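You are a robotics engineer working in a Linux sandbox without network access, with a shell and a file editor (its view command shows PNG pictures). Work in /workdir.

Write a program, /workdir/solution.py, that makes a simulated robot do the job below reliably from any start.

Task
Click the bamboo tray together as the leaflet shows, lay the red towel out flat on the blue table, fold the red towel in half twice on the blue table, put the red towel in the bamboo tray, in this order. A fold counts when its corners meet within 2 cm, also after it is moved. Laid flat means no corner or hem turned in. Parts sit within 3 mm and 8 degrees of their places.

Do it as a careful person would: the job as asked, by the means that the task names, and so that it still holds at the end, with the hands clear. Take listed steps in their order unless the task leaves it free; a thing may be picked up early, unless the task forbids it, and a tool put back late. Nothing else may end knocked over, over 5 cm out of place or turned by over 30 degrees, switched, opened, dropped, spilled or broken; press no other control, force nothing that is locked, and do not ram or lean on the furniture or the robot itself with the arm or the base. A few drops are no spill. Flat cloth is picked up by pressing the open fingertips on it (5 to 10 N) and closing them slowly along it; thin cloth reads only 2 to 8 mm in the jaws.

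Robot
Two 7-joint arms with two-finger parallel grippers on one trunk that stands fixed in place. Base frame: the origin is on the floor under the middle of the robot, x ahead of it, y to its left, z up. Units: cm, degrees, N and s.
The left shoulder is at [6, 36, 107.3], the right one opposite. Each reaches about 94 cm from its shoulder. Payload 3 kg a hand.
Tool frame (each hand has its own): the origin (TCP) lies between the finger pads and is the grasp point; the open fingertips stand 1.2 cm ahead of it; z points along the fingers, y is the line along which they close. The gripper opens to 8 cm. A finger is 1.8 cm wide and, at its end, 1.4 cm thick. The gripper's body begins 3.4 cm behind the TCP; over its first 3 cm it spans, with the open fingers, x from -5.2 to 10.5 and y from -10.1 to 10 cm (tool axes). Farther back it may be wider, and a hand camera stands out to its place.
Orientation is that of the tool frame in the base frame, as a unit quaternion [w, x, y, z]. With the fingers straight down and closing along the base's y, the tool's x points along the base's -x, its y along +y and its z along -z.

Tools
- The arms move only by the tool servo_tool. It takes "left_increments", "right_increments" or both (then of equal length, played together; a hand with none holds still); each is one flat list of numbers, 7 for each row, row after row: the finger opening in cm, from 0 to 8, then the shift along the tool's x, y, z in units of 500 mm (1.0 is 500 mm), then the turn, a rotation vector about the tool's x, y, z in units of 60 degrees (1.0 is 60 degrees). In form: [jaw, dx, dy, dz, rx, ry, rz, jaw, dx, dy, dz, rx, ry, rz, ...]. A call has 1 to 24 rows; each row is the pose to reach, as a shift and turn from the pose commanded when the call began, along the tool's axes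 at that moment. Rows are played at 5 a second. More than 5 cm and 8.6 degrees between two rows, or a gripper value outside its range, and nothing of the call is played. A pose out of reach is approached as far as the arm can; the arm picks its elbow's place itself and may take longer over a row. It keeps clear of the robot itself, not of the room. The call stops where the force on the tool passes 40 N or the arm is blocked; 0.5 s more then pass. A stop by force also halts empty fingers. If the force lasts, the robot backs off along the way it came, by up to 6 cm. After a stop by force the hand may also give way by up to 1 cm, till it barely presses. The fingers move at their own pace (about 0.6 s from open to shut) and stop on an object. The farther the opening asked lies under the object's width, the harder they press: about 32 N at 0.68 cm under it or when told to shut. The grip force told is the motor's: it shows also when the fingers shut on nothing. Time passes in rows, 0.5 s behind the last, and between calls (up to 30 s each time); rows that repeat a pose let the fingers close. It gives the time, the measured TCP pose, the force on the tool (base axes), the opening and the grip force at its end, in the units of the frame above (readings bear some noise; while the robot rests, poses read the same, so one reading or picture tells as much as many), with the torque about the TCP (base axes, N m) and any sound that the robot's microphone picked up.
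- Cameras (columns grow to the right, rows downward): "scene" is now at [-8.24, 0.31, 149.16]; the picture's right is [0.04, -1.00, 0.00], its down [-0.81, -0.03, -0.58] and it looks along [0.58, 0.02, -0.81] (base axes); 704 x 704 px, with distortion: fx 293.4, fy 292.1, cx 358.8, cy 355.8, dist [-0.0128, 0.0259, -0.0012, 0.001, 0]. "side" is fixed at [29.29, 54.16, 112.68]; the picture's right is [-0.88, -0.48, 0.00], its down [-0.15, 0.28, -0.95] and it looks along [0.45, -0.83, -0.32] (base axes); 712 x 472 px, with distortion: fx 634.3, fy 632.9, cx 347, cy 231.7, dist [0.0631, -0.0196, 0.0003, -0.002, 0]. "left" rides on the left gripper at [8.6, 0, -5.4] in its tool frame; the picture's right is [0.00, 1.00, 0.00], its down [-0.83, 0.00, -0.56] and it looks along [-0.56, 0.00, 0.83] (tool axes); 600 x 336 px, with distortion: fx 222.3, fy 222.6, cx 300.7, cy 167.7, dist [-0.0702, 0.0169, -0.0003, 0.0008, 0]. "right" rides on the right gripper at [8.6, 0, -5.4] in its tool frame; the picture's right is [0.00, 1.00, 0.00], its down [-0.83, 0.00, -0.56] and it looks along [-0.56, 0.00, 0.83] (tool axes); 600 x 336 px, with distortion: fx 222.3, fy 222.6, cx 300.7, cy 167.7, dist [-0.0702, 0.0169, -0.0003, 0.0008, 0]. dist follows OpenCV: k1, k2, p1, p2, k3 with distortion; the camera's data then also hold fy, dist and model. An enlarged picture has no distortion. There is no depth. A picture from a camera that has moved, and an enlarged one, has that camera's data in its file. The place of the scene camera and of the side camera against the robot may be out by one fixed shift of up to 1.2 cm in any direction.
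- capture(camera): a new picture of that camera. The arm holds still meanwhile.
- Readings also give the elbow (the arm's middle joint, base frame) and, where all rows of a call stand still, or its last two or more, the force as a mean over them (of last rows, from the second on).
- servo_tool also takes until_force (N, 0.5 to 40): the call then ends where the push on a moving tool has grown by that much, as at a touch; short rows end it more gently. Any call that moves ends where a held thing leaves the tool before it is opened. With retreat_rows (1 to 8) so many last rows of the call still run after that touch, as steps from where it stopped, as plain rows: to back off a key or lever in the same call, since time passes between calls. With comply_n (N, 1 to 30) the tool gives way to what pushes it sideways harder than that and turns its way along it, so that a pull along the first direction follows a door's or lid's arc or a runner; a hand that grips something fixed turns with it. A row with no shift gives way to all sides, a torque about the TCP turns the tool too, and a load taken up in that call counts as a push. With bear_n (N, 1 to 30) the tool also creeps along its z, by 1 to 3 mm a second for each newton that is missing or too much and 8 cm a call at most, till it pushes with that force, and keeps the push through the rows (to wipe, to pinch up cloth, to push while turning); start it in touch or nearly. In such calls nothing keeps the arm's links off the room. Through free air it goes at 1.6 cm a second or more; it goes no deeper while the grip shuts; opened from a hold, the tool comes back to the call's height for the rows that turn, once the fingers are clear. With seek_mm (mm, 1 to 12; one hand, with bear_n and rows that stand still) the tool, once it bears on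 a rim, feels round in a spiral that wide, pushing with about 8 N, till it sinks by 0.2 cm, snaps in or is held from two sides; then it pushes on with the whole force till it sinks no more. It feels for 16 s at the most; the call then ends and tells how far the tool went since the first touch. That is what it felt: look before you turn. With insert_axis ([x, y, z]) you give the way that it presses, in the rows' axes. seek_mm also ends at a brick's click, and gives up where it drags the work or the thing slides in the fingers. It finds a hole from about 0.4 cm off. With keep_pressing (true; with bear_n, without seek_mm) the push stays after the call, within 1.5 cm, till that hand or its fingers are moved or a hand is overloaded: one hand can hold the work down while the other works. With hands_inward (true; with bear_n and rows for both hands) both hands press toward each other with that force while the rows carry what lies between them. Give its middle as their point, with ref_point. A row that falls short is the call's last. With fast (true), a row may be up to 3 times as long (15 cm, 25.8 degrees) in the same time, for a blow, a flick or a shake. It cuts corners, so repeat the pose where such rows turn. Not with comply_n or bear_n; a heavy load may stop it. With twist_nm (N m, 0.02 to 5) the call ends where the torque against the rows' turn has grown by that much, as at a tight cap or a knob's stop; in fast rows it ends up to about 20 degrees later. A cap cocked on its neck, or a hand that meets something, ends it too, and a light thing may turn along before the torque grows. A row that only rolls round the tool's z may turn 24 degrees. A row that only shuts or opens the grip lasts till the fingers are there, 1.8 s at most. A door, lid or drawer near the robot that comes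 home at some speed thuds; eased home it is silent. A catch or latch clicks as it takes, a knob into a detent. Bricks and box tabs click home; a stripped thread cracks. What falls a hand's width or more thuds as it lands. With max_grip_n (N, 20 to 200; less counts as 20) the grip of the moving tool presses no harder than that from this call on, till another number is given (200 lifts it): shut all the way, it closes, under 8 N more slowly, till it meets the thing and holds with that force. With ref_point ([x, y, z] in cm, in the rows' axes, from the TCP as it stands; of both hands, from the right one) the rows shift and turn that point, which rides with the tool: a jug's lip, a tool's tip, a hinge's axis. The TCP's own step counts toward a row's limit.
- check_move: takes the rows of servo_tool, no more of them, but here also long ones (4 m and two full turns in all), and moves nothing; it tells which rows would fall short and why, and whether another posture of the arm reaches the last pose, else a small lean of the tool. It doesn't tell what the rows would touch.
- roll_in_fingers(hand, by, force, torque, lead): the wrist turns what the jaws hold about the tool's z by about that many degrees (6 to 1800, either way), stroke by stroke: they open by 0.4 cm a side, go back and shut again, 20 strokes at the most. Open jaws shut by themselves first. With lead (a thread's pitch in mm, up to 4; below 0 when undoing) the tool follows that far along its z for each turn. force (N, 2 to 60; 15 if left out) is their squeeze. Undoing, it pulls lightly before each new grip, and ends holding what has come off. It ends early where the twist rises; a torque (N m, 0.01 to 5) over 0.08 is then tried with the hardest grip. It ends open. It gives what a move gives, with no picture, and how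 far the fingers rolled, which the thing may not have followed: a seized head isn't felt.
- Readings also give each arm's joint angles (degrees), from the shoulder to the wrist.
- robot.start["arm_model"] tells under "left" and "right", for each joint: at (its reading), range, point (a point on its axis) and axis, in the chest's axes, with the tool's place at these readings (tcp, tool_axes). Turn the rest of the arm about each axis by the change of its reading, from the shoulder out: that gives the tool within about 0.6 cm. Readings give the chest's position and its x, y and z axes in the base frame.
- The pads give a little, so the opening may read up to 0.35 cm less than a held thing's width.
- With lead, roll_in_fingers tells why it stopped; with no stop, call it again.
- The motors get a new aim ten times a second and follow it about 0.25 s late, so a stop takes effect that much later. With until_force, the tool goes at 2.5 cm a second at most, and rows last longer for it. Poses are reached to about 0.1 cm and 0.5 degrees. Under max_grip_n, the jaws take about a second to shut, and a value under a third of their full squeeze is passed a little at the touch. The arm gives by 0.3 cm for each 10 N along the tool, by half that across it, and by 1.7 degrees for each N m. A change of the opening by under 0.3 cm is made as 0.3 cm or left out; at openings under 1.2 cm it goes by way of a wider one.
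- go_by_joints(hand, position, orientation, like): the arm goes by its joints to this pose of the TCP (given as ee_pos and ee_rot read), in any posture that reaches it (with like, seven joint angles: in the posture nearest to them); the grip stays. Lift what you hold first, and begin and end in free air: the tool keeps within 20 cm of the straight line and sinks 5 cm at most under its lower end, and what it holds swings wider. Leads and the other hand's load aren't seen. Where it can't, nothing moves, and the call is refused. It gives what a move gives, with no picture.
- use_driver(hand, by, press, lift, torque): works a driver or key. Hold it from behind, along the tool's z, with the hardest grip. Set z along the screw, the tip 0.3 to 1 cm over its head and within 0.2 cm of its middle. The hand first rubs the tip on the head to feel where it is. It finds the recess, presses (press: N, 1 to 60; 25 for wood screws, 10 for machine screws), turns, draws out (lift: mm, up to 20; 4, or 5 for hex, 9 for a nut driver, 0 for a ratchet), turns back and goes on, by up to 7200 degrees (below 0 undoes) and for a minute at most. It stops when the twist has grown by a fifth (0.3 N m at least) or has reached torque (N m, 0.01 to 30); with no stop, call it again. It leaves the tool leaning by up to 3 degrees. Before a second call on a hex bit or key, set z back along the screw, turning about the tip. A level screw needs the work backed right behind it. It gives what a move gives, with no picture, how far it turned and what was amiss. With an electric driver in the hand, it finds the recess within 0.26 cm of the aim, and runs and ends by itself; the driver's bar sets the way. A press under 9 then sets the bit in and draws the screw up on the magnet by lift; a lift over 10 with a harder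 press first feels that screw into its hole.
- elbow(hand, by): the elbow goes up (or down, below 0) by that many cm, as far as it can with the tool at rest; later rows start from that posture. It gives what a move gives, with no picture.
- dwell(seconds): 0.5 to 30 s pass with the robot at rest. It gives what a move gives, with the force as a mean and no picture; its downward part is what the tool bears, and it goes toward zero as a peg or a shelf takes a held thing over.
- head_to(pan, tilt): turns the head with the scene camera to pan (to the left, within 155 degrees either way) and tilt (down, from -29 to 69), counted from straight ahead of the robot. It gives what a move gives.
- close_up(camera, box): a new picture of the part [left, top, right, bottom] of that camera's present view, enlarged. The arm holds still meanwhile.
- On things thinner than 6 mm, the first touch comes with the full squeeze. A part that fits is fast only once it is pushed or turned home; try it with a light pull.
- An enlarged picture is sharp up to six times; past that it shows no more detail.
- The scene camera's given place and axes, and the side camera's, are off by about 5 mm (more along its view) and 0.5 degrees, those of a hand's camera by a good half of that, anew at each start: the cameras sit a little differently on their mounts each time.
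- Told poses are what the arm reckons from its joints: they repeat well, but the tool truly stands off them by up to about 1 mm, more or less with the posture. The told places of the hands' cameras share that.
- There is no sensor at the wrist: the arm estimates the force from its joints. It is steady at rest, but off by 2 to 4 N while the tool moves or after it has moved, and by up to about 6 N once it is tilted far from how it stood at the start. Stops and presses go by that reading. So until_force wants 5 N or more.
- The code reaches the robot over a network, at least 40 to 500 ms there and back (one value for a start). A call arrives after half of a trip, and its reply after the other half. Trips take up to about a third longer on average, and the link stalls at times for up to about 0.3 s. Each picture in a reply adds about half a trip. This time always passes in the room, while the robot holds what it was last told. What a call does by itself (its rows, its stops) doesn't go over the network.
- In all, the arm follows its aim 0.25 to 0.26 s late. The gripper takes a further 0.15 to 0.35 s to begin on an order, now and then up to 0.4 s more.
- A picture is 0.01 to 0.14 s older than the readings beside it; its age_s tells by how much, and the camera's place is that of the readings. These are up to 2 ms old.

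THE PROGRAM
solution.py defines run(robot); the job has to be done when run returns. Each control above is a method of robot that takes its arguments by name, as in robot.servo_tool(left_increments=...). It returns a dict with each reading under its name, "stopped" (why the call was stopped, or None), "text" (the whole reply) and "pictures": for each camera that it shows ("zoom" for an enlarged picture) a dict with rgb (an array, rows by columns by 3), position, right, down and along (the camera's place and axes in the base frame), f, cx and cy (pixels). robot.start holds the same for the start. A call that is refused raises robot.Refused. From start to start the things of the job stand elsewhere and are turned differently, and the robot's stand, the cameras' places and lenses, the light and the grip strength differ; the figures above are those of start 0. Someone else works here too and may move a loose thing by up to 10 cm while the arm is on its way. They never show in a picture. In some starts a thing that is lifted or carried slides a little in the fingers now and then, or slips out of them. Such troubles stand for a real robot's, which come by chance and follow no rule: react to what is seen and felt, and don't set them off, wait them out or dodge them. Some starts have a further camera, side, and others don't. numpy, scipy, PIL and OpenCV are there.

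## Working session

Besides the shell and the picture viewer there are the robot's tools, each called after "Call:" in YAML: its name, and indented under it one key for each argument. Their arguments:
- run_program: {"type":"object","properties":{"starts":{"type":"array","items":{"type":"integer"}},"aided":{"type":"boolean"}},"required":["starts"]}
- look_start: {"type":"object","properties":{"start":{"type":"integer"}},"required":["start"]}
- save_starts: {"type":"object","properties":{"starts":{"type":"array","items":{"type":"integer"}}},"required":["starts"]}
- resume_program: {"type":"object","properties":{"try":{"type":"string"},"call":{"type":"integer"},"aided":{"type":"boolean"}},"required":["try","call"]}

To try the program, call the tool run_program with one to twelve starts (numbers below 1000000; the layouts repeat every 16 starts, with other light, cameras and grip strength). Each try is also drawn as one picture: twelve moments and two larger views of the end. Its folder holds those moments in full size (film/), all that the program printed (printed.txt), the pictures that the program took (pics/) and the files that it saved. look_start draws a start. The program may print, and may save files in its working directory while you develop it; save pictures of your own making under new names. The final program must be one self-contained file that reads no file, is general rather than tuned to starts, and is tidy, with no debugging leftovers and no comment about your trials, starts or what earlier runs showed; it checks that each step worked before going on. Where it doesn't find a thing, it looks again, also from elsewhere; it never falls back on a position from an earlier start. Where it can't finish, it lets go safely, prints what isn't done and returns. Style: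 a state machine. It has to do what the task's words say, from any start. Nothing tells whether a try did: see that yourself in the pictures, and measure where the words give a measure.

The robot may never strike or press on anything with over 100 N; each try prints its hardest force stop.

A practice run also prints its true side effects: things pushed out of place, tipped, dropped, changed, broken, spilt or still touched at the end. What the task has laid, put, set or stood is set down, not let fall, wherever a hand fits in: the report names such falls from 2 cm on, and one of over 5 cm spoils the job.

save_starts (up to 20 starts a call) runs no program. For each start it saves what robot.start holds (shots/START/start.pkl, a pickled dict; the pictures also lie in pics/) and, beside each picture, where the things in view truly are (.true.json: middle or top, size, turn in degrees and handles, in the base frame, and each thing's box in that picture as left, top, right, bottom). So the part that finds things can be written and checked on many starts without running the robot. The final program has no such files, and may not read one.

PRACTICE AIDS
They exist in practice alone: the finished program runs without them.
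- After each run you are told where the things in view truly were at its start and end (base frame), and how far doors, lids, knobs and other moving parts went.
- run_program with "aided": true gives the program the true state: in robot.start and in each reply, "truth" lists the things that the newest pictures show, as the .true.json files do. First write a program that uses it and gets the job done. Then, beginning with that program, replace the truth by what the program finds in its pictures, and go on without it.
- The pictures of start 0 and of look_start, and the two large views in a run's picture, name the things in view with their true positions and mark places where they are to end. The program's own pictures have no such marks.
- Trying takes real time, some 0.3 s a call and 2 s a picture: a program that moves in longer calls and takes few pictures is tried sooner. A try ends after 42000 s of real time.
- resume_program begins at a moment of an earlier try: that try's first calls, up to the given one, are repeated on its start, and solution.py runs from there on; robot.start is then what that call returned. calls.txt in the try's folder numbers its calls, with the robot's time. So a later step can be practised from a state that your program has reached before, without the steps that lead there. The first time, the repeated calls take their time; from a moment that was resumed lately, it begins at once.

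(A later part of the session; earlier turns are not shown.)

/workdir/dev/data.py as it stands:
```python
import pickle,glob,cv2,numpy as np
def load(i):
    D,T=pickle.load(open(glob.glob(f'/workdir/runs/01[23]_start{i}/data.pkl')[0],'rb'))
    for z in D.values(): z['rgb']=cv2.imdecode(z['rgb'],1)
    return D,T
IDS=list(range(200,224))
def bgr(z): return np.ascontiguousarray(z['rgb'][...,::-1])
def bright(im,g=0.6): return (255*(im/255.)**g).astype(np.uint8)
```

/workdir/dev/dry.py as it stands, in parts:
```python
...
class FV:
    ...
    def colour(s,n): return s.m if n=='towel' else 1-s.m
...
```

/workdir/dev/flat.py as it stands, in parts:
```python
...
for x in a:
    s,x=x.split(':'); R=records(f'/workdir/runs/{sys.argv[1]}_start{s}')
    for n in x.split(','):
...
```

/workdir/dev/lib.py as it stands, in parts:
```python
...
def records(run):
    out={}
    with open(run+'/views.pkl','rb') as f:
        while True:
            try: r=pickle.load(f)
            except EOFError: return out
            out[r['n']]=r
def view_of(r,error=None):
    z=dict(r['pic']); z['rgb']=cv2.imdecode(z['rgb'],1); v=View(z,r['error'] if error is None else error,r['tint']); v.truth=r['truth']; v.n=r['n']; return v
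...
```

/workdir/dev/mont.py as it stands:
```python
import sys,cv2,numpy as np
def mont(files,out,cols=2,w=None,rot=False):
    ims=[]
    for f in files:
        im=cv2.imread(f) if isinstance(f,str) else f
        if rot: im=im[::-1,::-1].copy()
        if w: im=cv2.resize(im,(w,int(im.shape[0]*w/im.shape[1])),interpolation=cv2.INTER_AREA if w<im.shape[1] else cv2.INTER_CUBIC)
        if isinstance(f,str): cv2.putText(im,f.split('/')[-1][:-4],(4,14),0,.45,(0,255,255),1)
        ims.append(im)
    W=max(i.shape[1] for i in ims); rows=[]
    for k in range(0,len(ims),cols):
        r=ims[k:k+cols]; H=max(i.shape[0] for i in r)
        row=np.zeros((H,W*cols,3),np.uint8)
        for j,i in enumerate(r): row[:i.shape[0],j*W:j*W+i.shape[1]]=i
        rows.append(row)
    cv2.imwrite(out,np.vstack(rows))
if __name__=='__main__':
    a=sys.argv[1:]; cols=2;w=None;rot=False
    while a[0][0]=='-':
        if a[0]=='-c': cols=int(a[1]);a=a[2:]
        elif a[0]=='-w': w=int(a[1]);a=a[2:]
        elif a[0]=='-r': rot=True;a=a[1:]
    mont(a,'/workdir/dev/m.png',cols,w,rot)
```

View /workdir/dev/m.png

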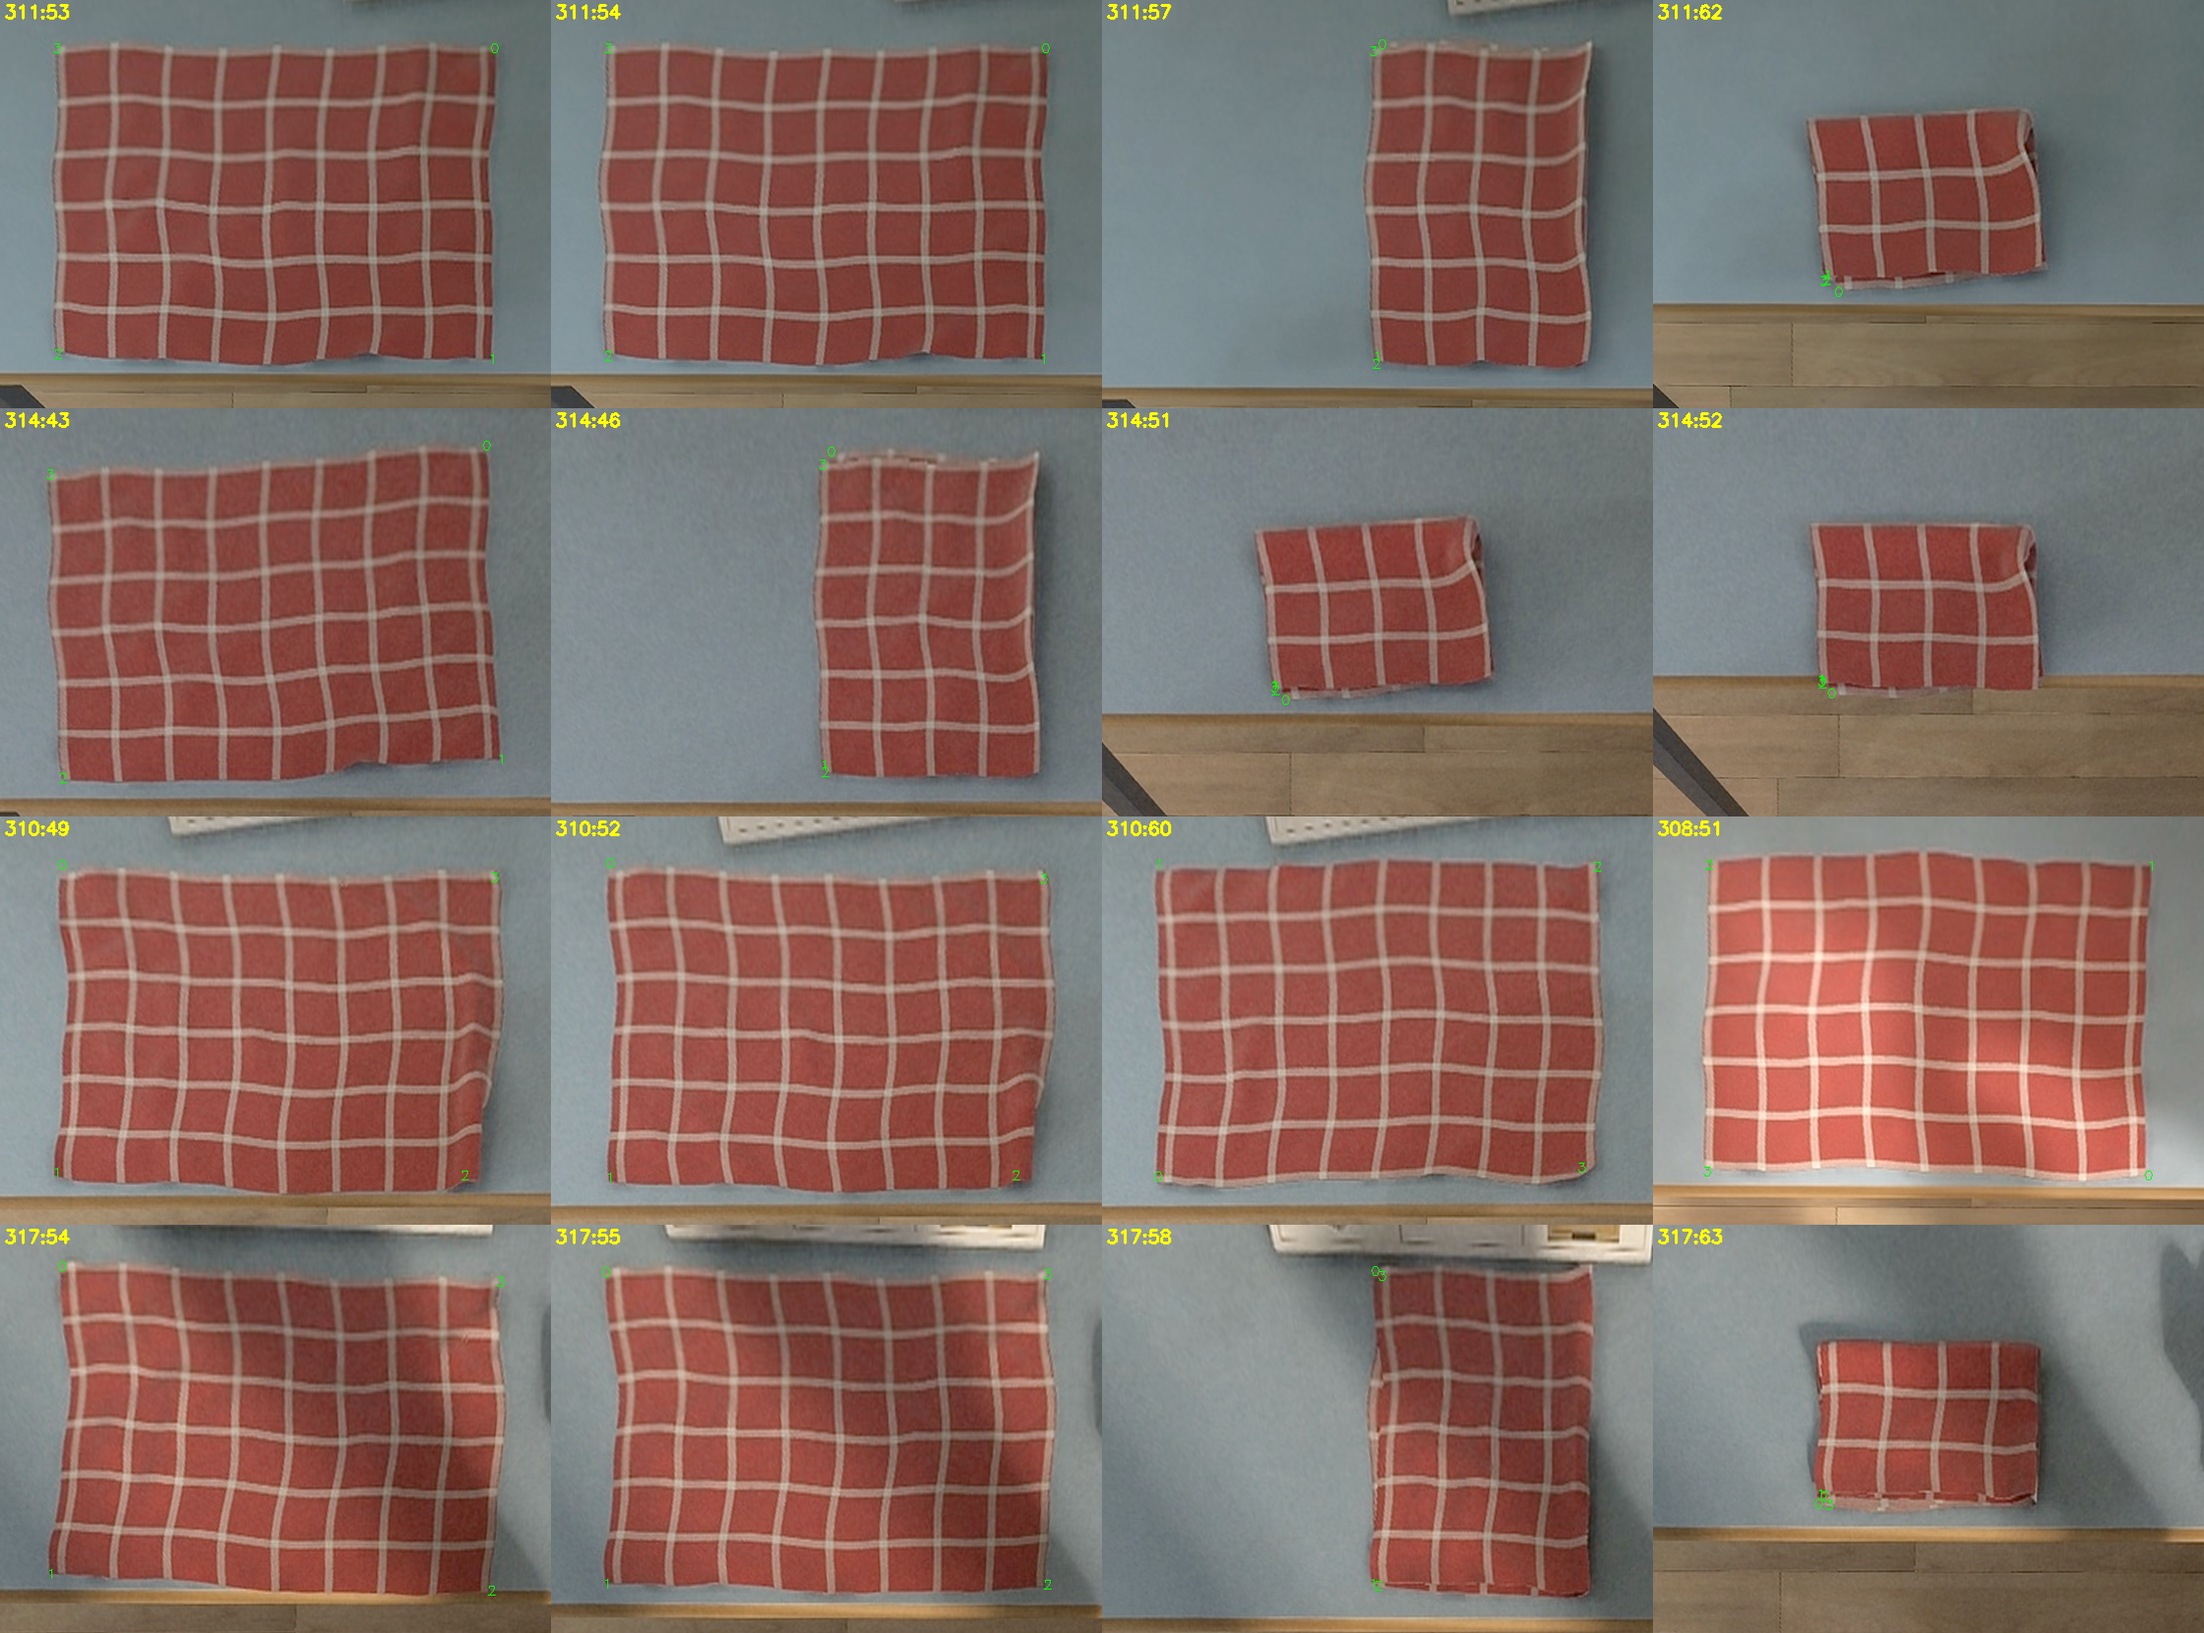

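```bash
cd /workdir/dev && cat > cr.py <<'EOF'
"""cr.py RUN start:n ...: the unrectified towel, cropped and enlarged"""
from lib import *
ims=[]
for x in sys.argv[2:]:
    s,x=x.split(':'); R=records(f'/workdir/runs/{sys.argv[1]}_start{s}')
    for n in x.split(','):
        r=R[int(n)]; im=bright(cv2.imdecode(r['pic']['rgb'],1)[...,::-1],.7).copy()
        if r['camera']=='scene':
            v=view_of(r); m=(v.colour('towel')>.5).astype(np.uint8); c=max(cv2.findContours(m,0,1)[0],key=cv2.contourArea); x0,y0,w,h=cv2.boundingRect(c)
            im=im[max(0,y0-15):y0+h+15,max(0,x0-15):x0+w+15]
        im=cv2.resize(im,(540,480),interpolation=cv2.INTER_CUBIC); cv2.putText(im,f'{s}:{n}',(4,18),0,.6,(0,255,255),2); ims.append(im)
mont(ims,'/workdir/dev/m.png',4,540)
EOF
python3 cr.py 033 311:56,57 314:45,46 308:53,54 317:57,58 304:44,45 309:47,48
```

```text
(no output)
```

View /workdir/dev/m.png

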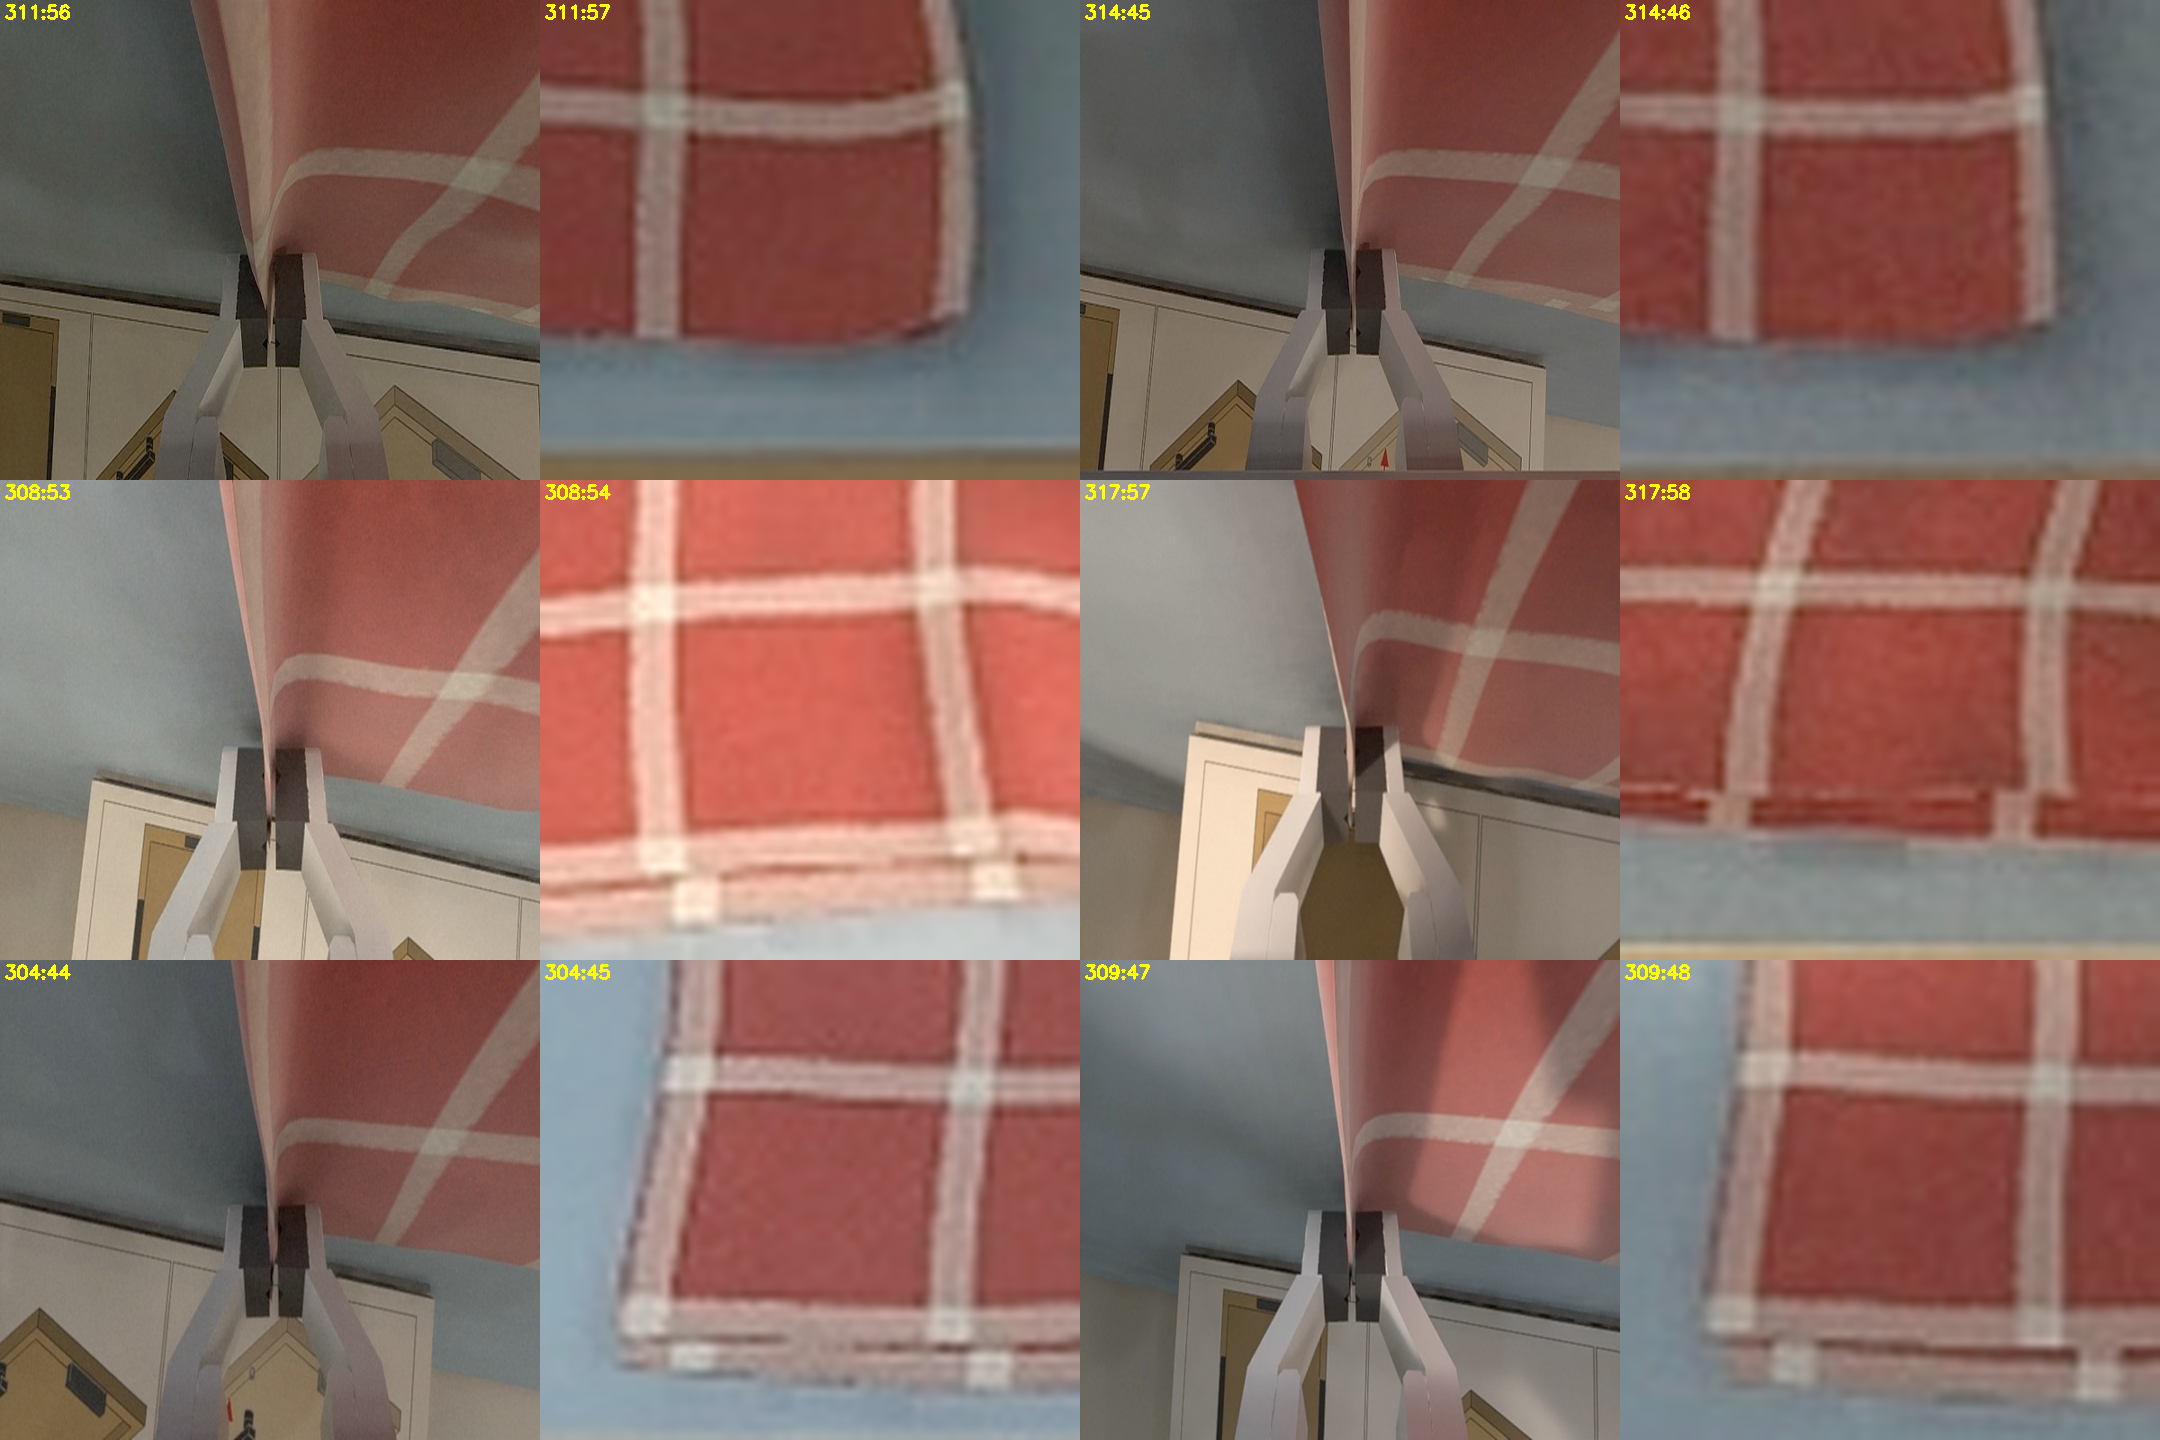

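```bash
cd /workdir/dev && cat > cr.py <<'EOF'
"""cr.py RUN start:n ...: the unrectified towel, cropped and enlarged"""
from lib import *
ims=[]
for x in sys.argv[2:]:
    s,x=x.split(':'); R=records(f'/workdir/runs/{sys.argv[1]}_start{s}')
    for n in x.split(','):
        r=R[int(n)]; im=bright(cv2.imdecode(r['pic']['rgb'],1)[...,::-1],.7).copy()
        if r['camera']=='scene':
            v=view_of(r); m=cv2.morphologyEx((v.colour('towel')>.5).astype(np.uint8),cv2.MORPH_CLOSE,np.ones((21,21))); c=max(cv2.findContours(m,0,1)[0],key=cv2.contourArea); x0,y0,w,h=cv2.boundingRect(c)
            im=im[max(0,y0-15):y0+h+15,max(0,x0-15):x0+w+15]
        im=cv2.resize(im,(500,460),interpolation=cv2.INTER_CUBIC); cv2.putText(im,f'{s}:{n}',(4,18),0,.6,(0,255,255),2); ims.append(im)
mont(ims,'/workdir/dev/m.png',4,500)
EOF
python3 cr.py 033 311:57 314:46 308:54 317:58 304:45 309:48 305:37 307:56; python3 f2.py 033 | cut -c1-260; cat f2.py | head -30 | cut -c1-300
```

```text
033 304 L0  f1 ccw [ 0.6  0.2] [ 0.6 -0.3] | taken 2.5 true [ 2.4  2.8] tail err [-0.3  0.3] land [ 3.3  1.8]
        f2 mean [-0.7 -0.0] in [ 0.6  0.2] [ 0.2  0.1] g1.1 | stow mean [-0.3 -0.0] in [ 1.1  0.3] [ 0.1  0.0] g1.2 dz 0.5
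033 305 L1  f1 ccw [ 0.7  0.3] [ 0.5 -0.2] | taken 2.5 true [ 2.5  2.6] tail err [-0.2  0.2] land [ 3.1  1.9]
        f2 mean [-0.5 -0.1] in [ 0.4  0.3] [ 0.1  0.1] g0.9 | stow mean [-0.5 -0.1] in [ 0.5  0.2] [ 0.2  0.0] g0.8 dz 0.4
033 307 L3  f1 ccw [ 0.2  0.4] [ 0.0 -0.4] | taken 2.5 true [ 2.2  2.3] tail err [-0.2  0.0] land [ 2.5  2.2]
        f2 mean [-0.5  0.0] in [ 0.0  0.3] [ 0.2  0.3] g0.8 | stow mean [-0.2  0.0] in [ 0.1  0.3] [ 0.5  0.1] g0.7 dz 0.5
033 308 L4  f1 ccw [ 0.4  0.3] [ 0.6 -0.2] | taken 2.5 true [ 2.3  2.6] tail err [-0.1  0.0] land [ 3.0  2.3]
        f2 mean [-0.3  0.2] in [ 0.3  0.2] [ 0.1  0.4] g0.6
033 309 L5  f1 ccw [ 1.0  0.5] [ 0.7 -0.3] | taken 2.5 true [ 2.3  2.8] tail err [-0.2  0.1] land [ 3.5  2.0]
        f2 mean [-0.8  0.0] in [ 0.7  0.3] [ 0.2  0.1] g1.2 | stow mean [-0.3  0.0] in [ 1.2  0.4] [ 0.1  0.1] g1.3 dz 0.5
033 311 L7  f1 cw  [-0.8  0.1] [-0.8  0.9] | taken 2.5 true [ 1.5  2.4] tail err [ 0.2  0.0] land [ 2.7  1.5]
        f2 mean [ 1.0  0.4] in [ 0.5  0.1] [ 1.2  1.6] g2.2 | stow mean [ 1.0  0.6] in [ 0.2  0.1] [ 0.6  1.5] g2.4 dz 1.7
033 314 L10 f1 cw  [-0.8 -0.1] [-1.5  1.0] | taken 2.5 true [ 1.5  2.6] tail err [ 0.1  0.1] land [ 2.6  1.7]
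        f2 mean [ 0.6  0.6] in [ 0.5  0.1] [ 1.4  1.2] g2.0 | stow mean [ 0.8  0.6] in [ 0.1  0.2] [ 1.2  1.2] g2.2 dz 1.1
033 317 L13 f1 ccw [ 0.3  0.5] [ 0.6  0.7] | taken 2.5 true [ 1.9  1.9] tail err [-0.4 -0.0] land [ 2.3  1.5]
        f2 mean [ 1.1  0.1] in [ 0.2  0.5] [ 0.1  1.2] g1.6
"""f2.py RUN...: error budget of the second fold and of stowing"""
import sys,re,glob,numpy as np
np.set_printoptions(precision=1,suppress=True,linewidth=200,floatmode='fixed',sign=' ')
def corners(l):
    m=re.search(r'\[((?:-?[\d.]+, ){11}-?[\d.]+)\]',l); return np.array(eval(m[1])).reshape(4,3) if m else None
def vec(s): return np.array([float(x) for x in s.replace(',',' ').split()])
for run in sys.argv[1:]:
  for d in sorted(glob.glob(f'/workdir/runs/{run}_start*'),key=lambda d:int(d.split('start')[1])%16):
    st=None; o=None; line=''; prev=None; top=None
    for l in open(d+'/log.txt'):
        w=l[7:].split()
        if not w: continue
        if w[0]=='==': st=w[1]; n=0; continue
        C=corners(l)
        if w[0]=='variant': var=' '.join(w[1:])
        if st=='fold' and w[0]=='seen' and 'GAPS' in l and C is not None and n==0:
            n=1; P=sorted([(0,3),(1,2)],key=lambda p:C[p[0],0]); up=int(C[[3,2],2].sum()>C[[0,1],2].sum())
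            line+='\n%s L%-2d f1 %s'%(d[-12:].replace('_start',' '),int(d.split('start')[1])%16,'ccw' if (up==1)==(P[0]==(0,3)) else 'cw ')+''.join(' %s'%((C[b]-C[a])*(1 if up else -1))[:2] for a,b in P)
        if st=='fold_again' and w[0]=='out':
            A=[vec(x) for x in re.findall(r'\[([^\],]*)\]',l)[:3]]; taken=float(w[2]); top=np.argsort(C[:,2])[2:]; bot=np.argsort(C[:,2])[:2]
            o=' | taken %.1f true %s tail err %s'%(taken,np.sort(np.linalg.norm((C[top]-A[0])[:,[0,2]],axis=1)),np.array([A[1][0]-C[bot,0].min(),A[1][1]-C[bot,1].max()]))
        if st=='fold_again' and w[0]=='peek' and o: tip=vec(re.search(r'array\(\[(.*?)\]',l)[1]); line+=o; o=None; n=1
        def rep(C): return 'mean %s in %s %s g%.1f'%((C[top].mean(0)-C[bot].mean(0))[:2],np.ptp(C[top],axis=0)[:2],np.ptp(C[bot],axis=0)[:2],max(np.linalg.norm(a-b) for a in C for b in C))
        if st=='fold_again' and w[0]=='seen' and n==1 and C is not None: n=2; line+=' land %s\n        f2 %s'%(np.array([tip[0]-C[top,0].min(),C[top,1].max()-tip[1]]),rep(C))
        if w[0]=='FINAL' and C is not None and top is not None: line+=' | stow '+rep(C)+' dz %.1f'%np.ptp(C[:,2])
    print(line,end='')
print()
```

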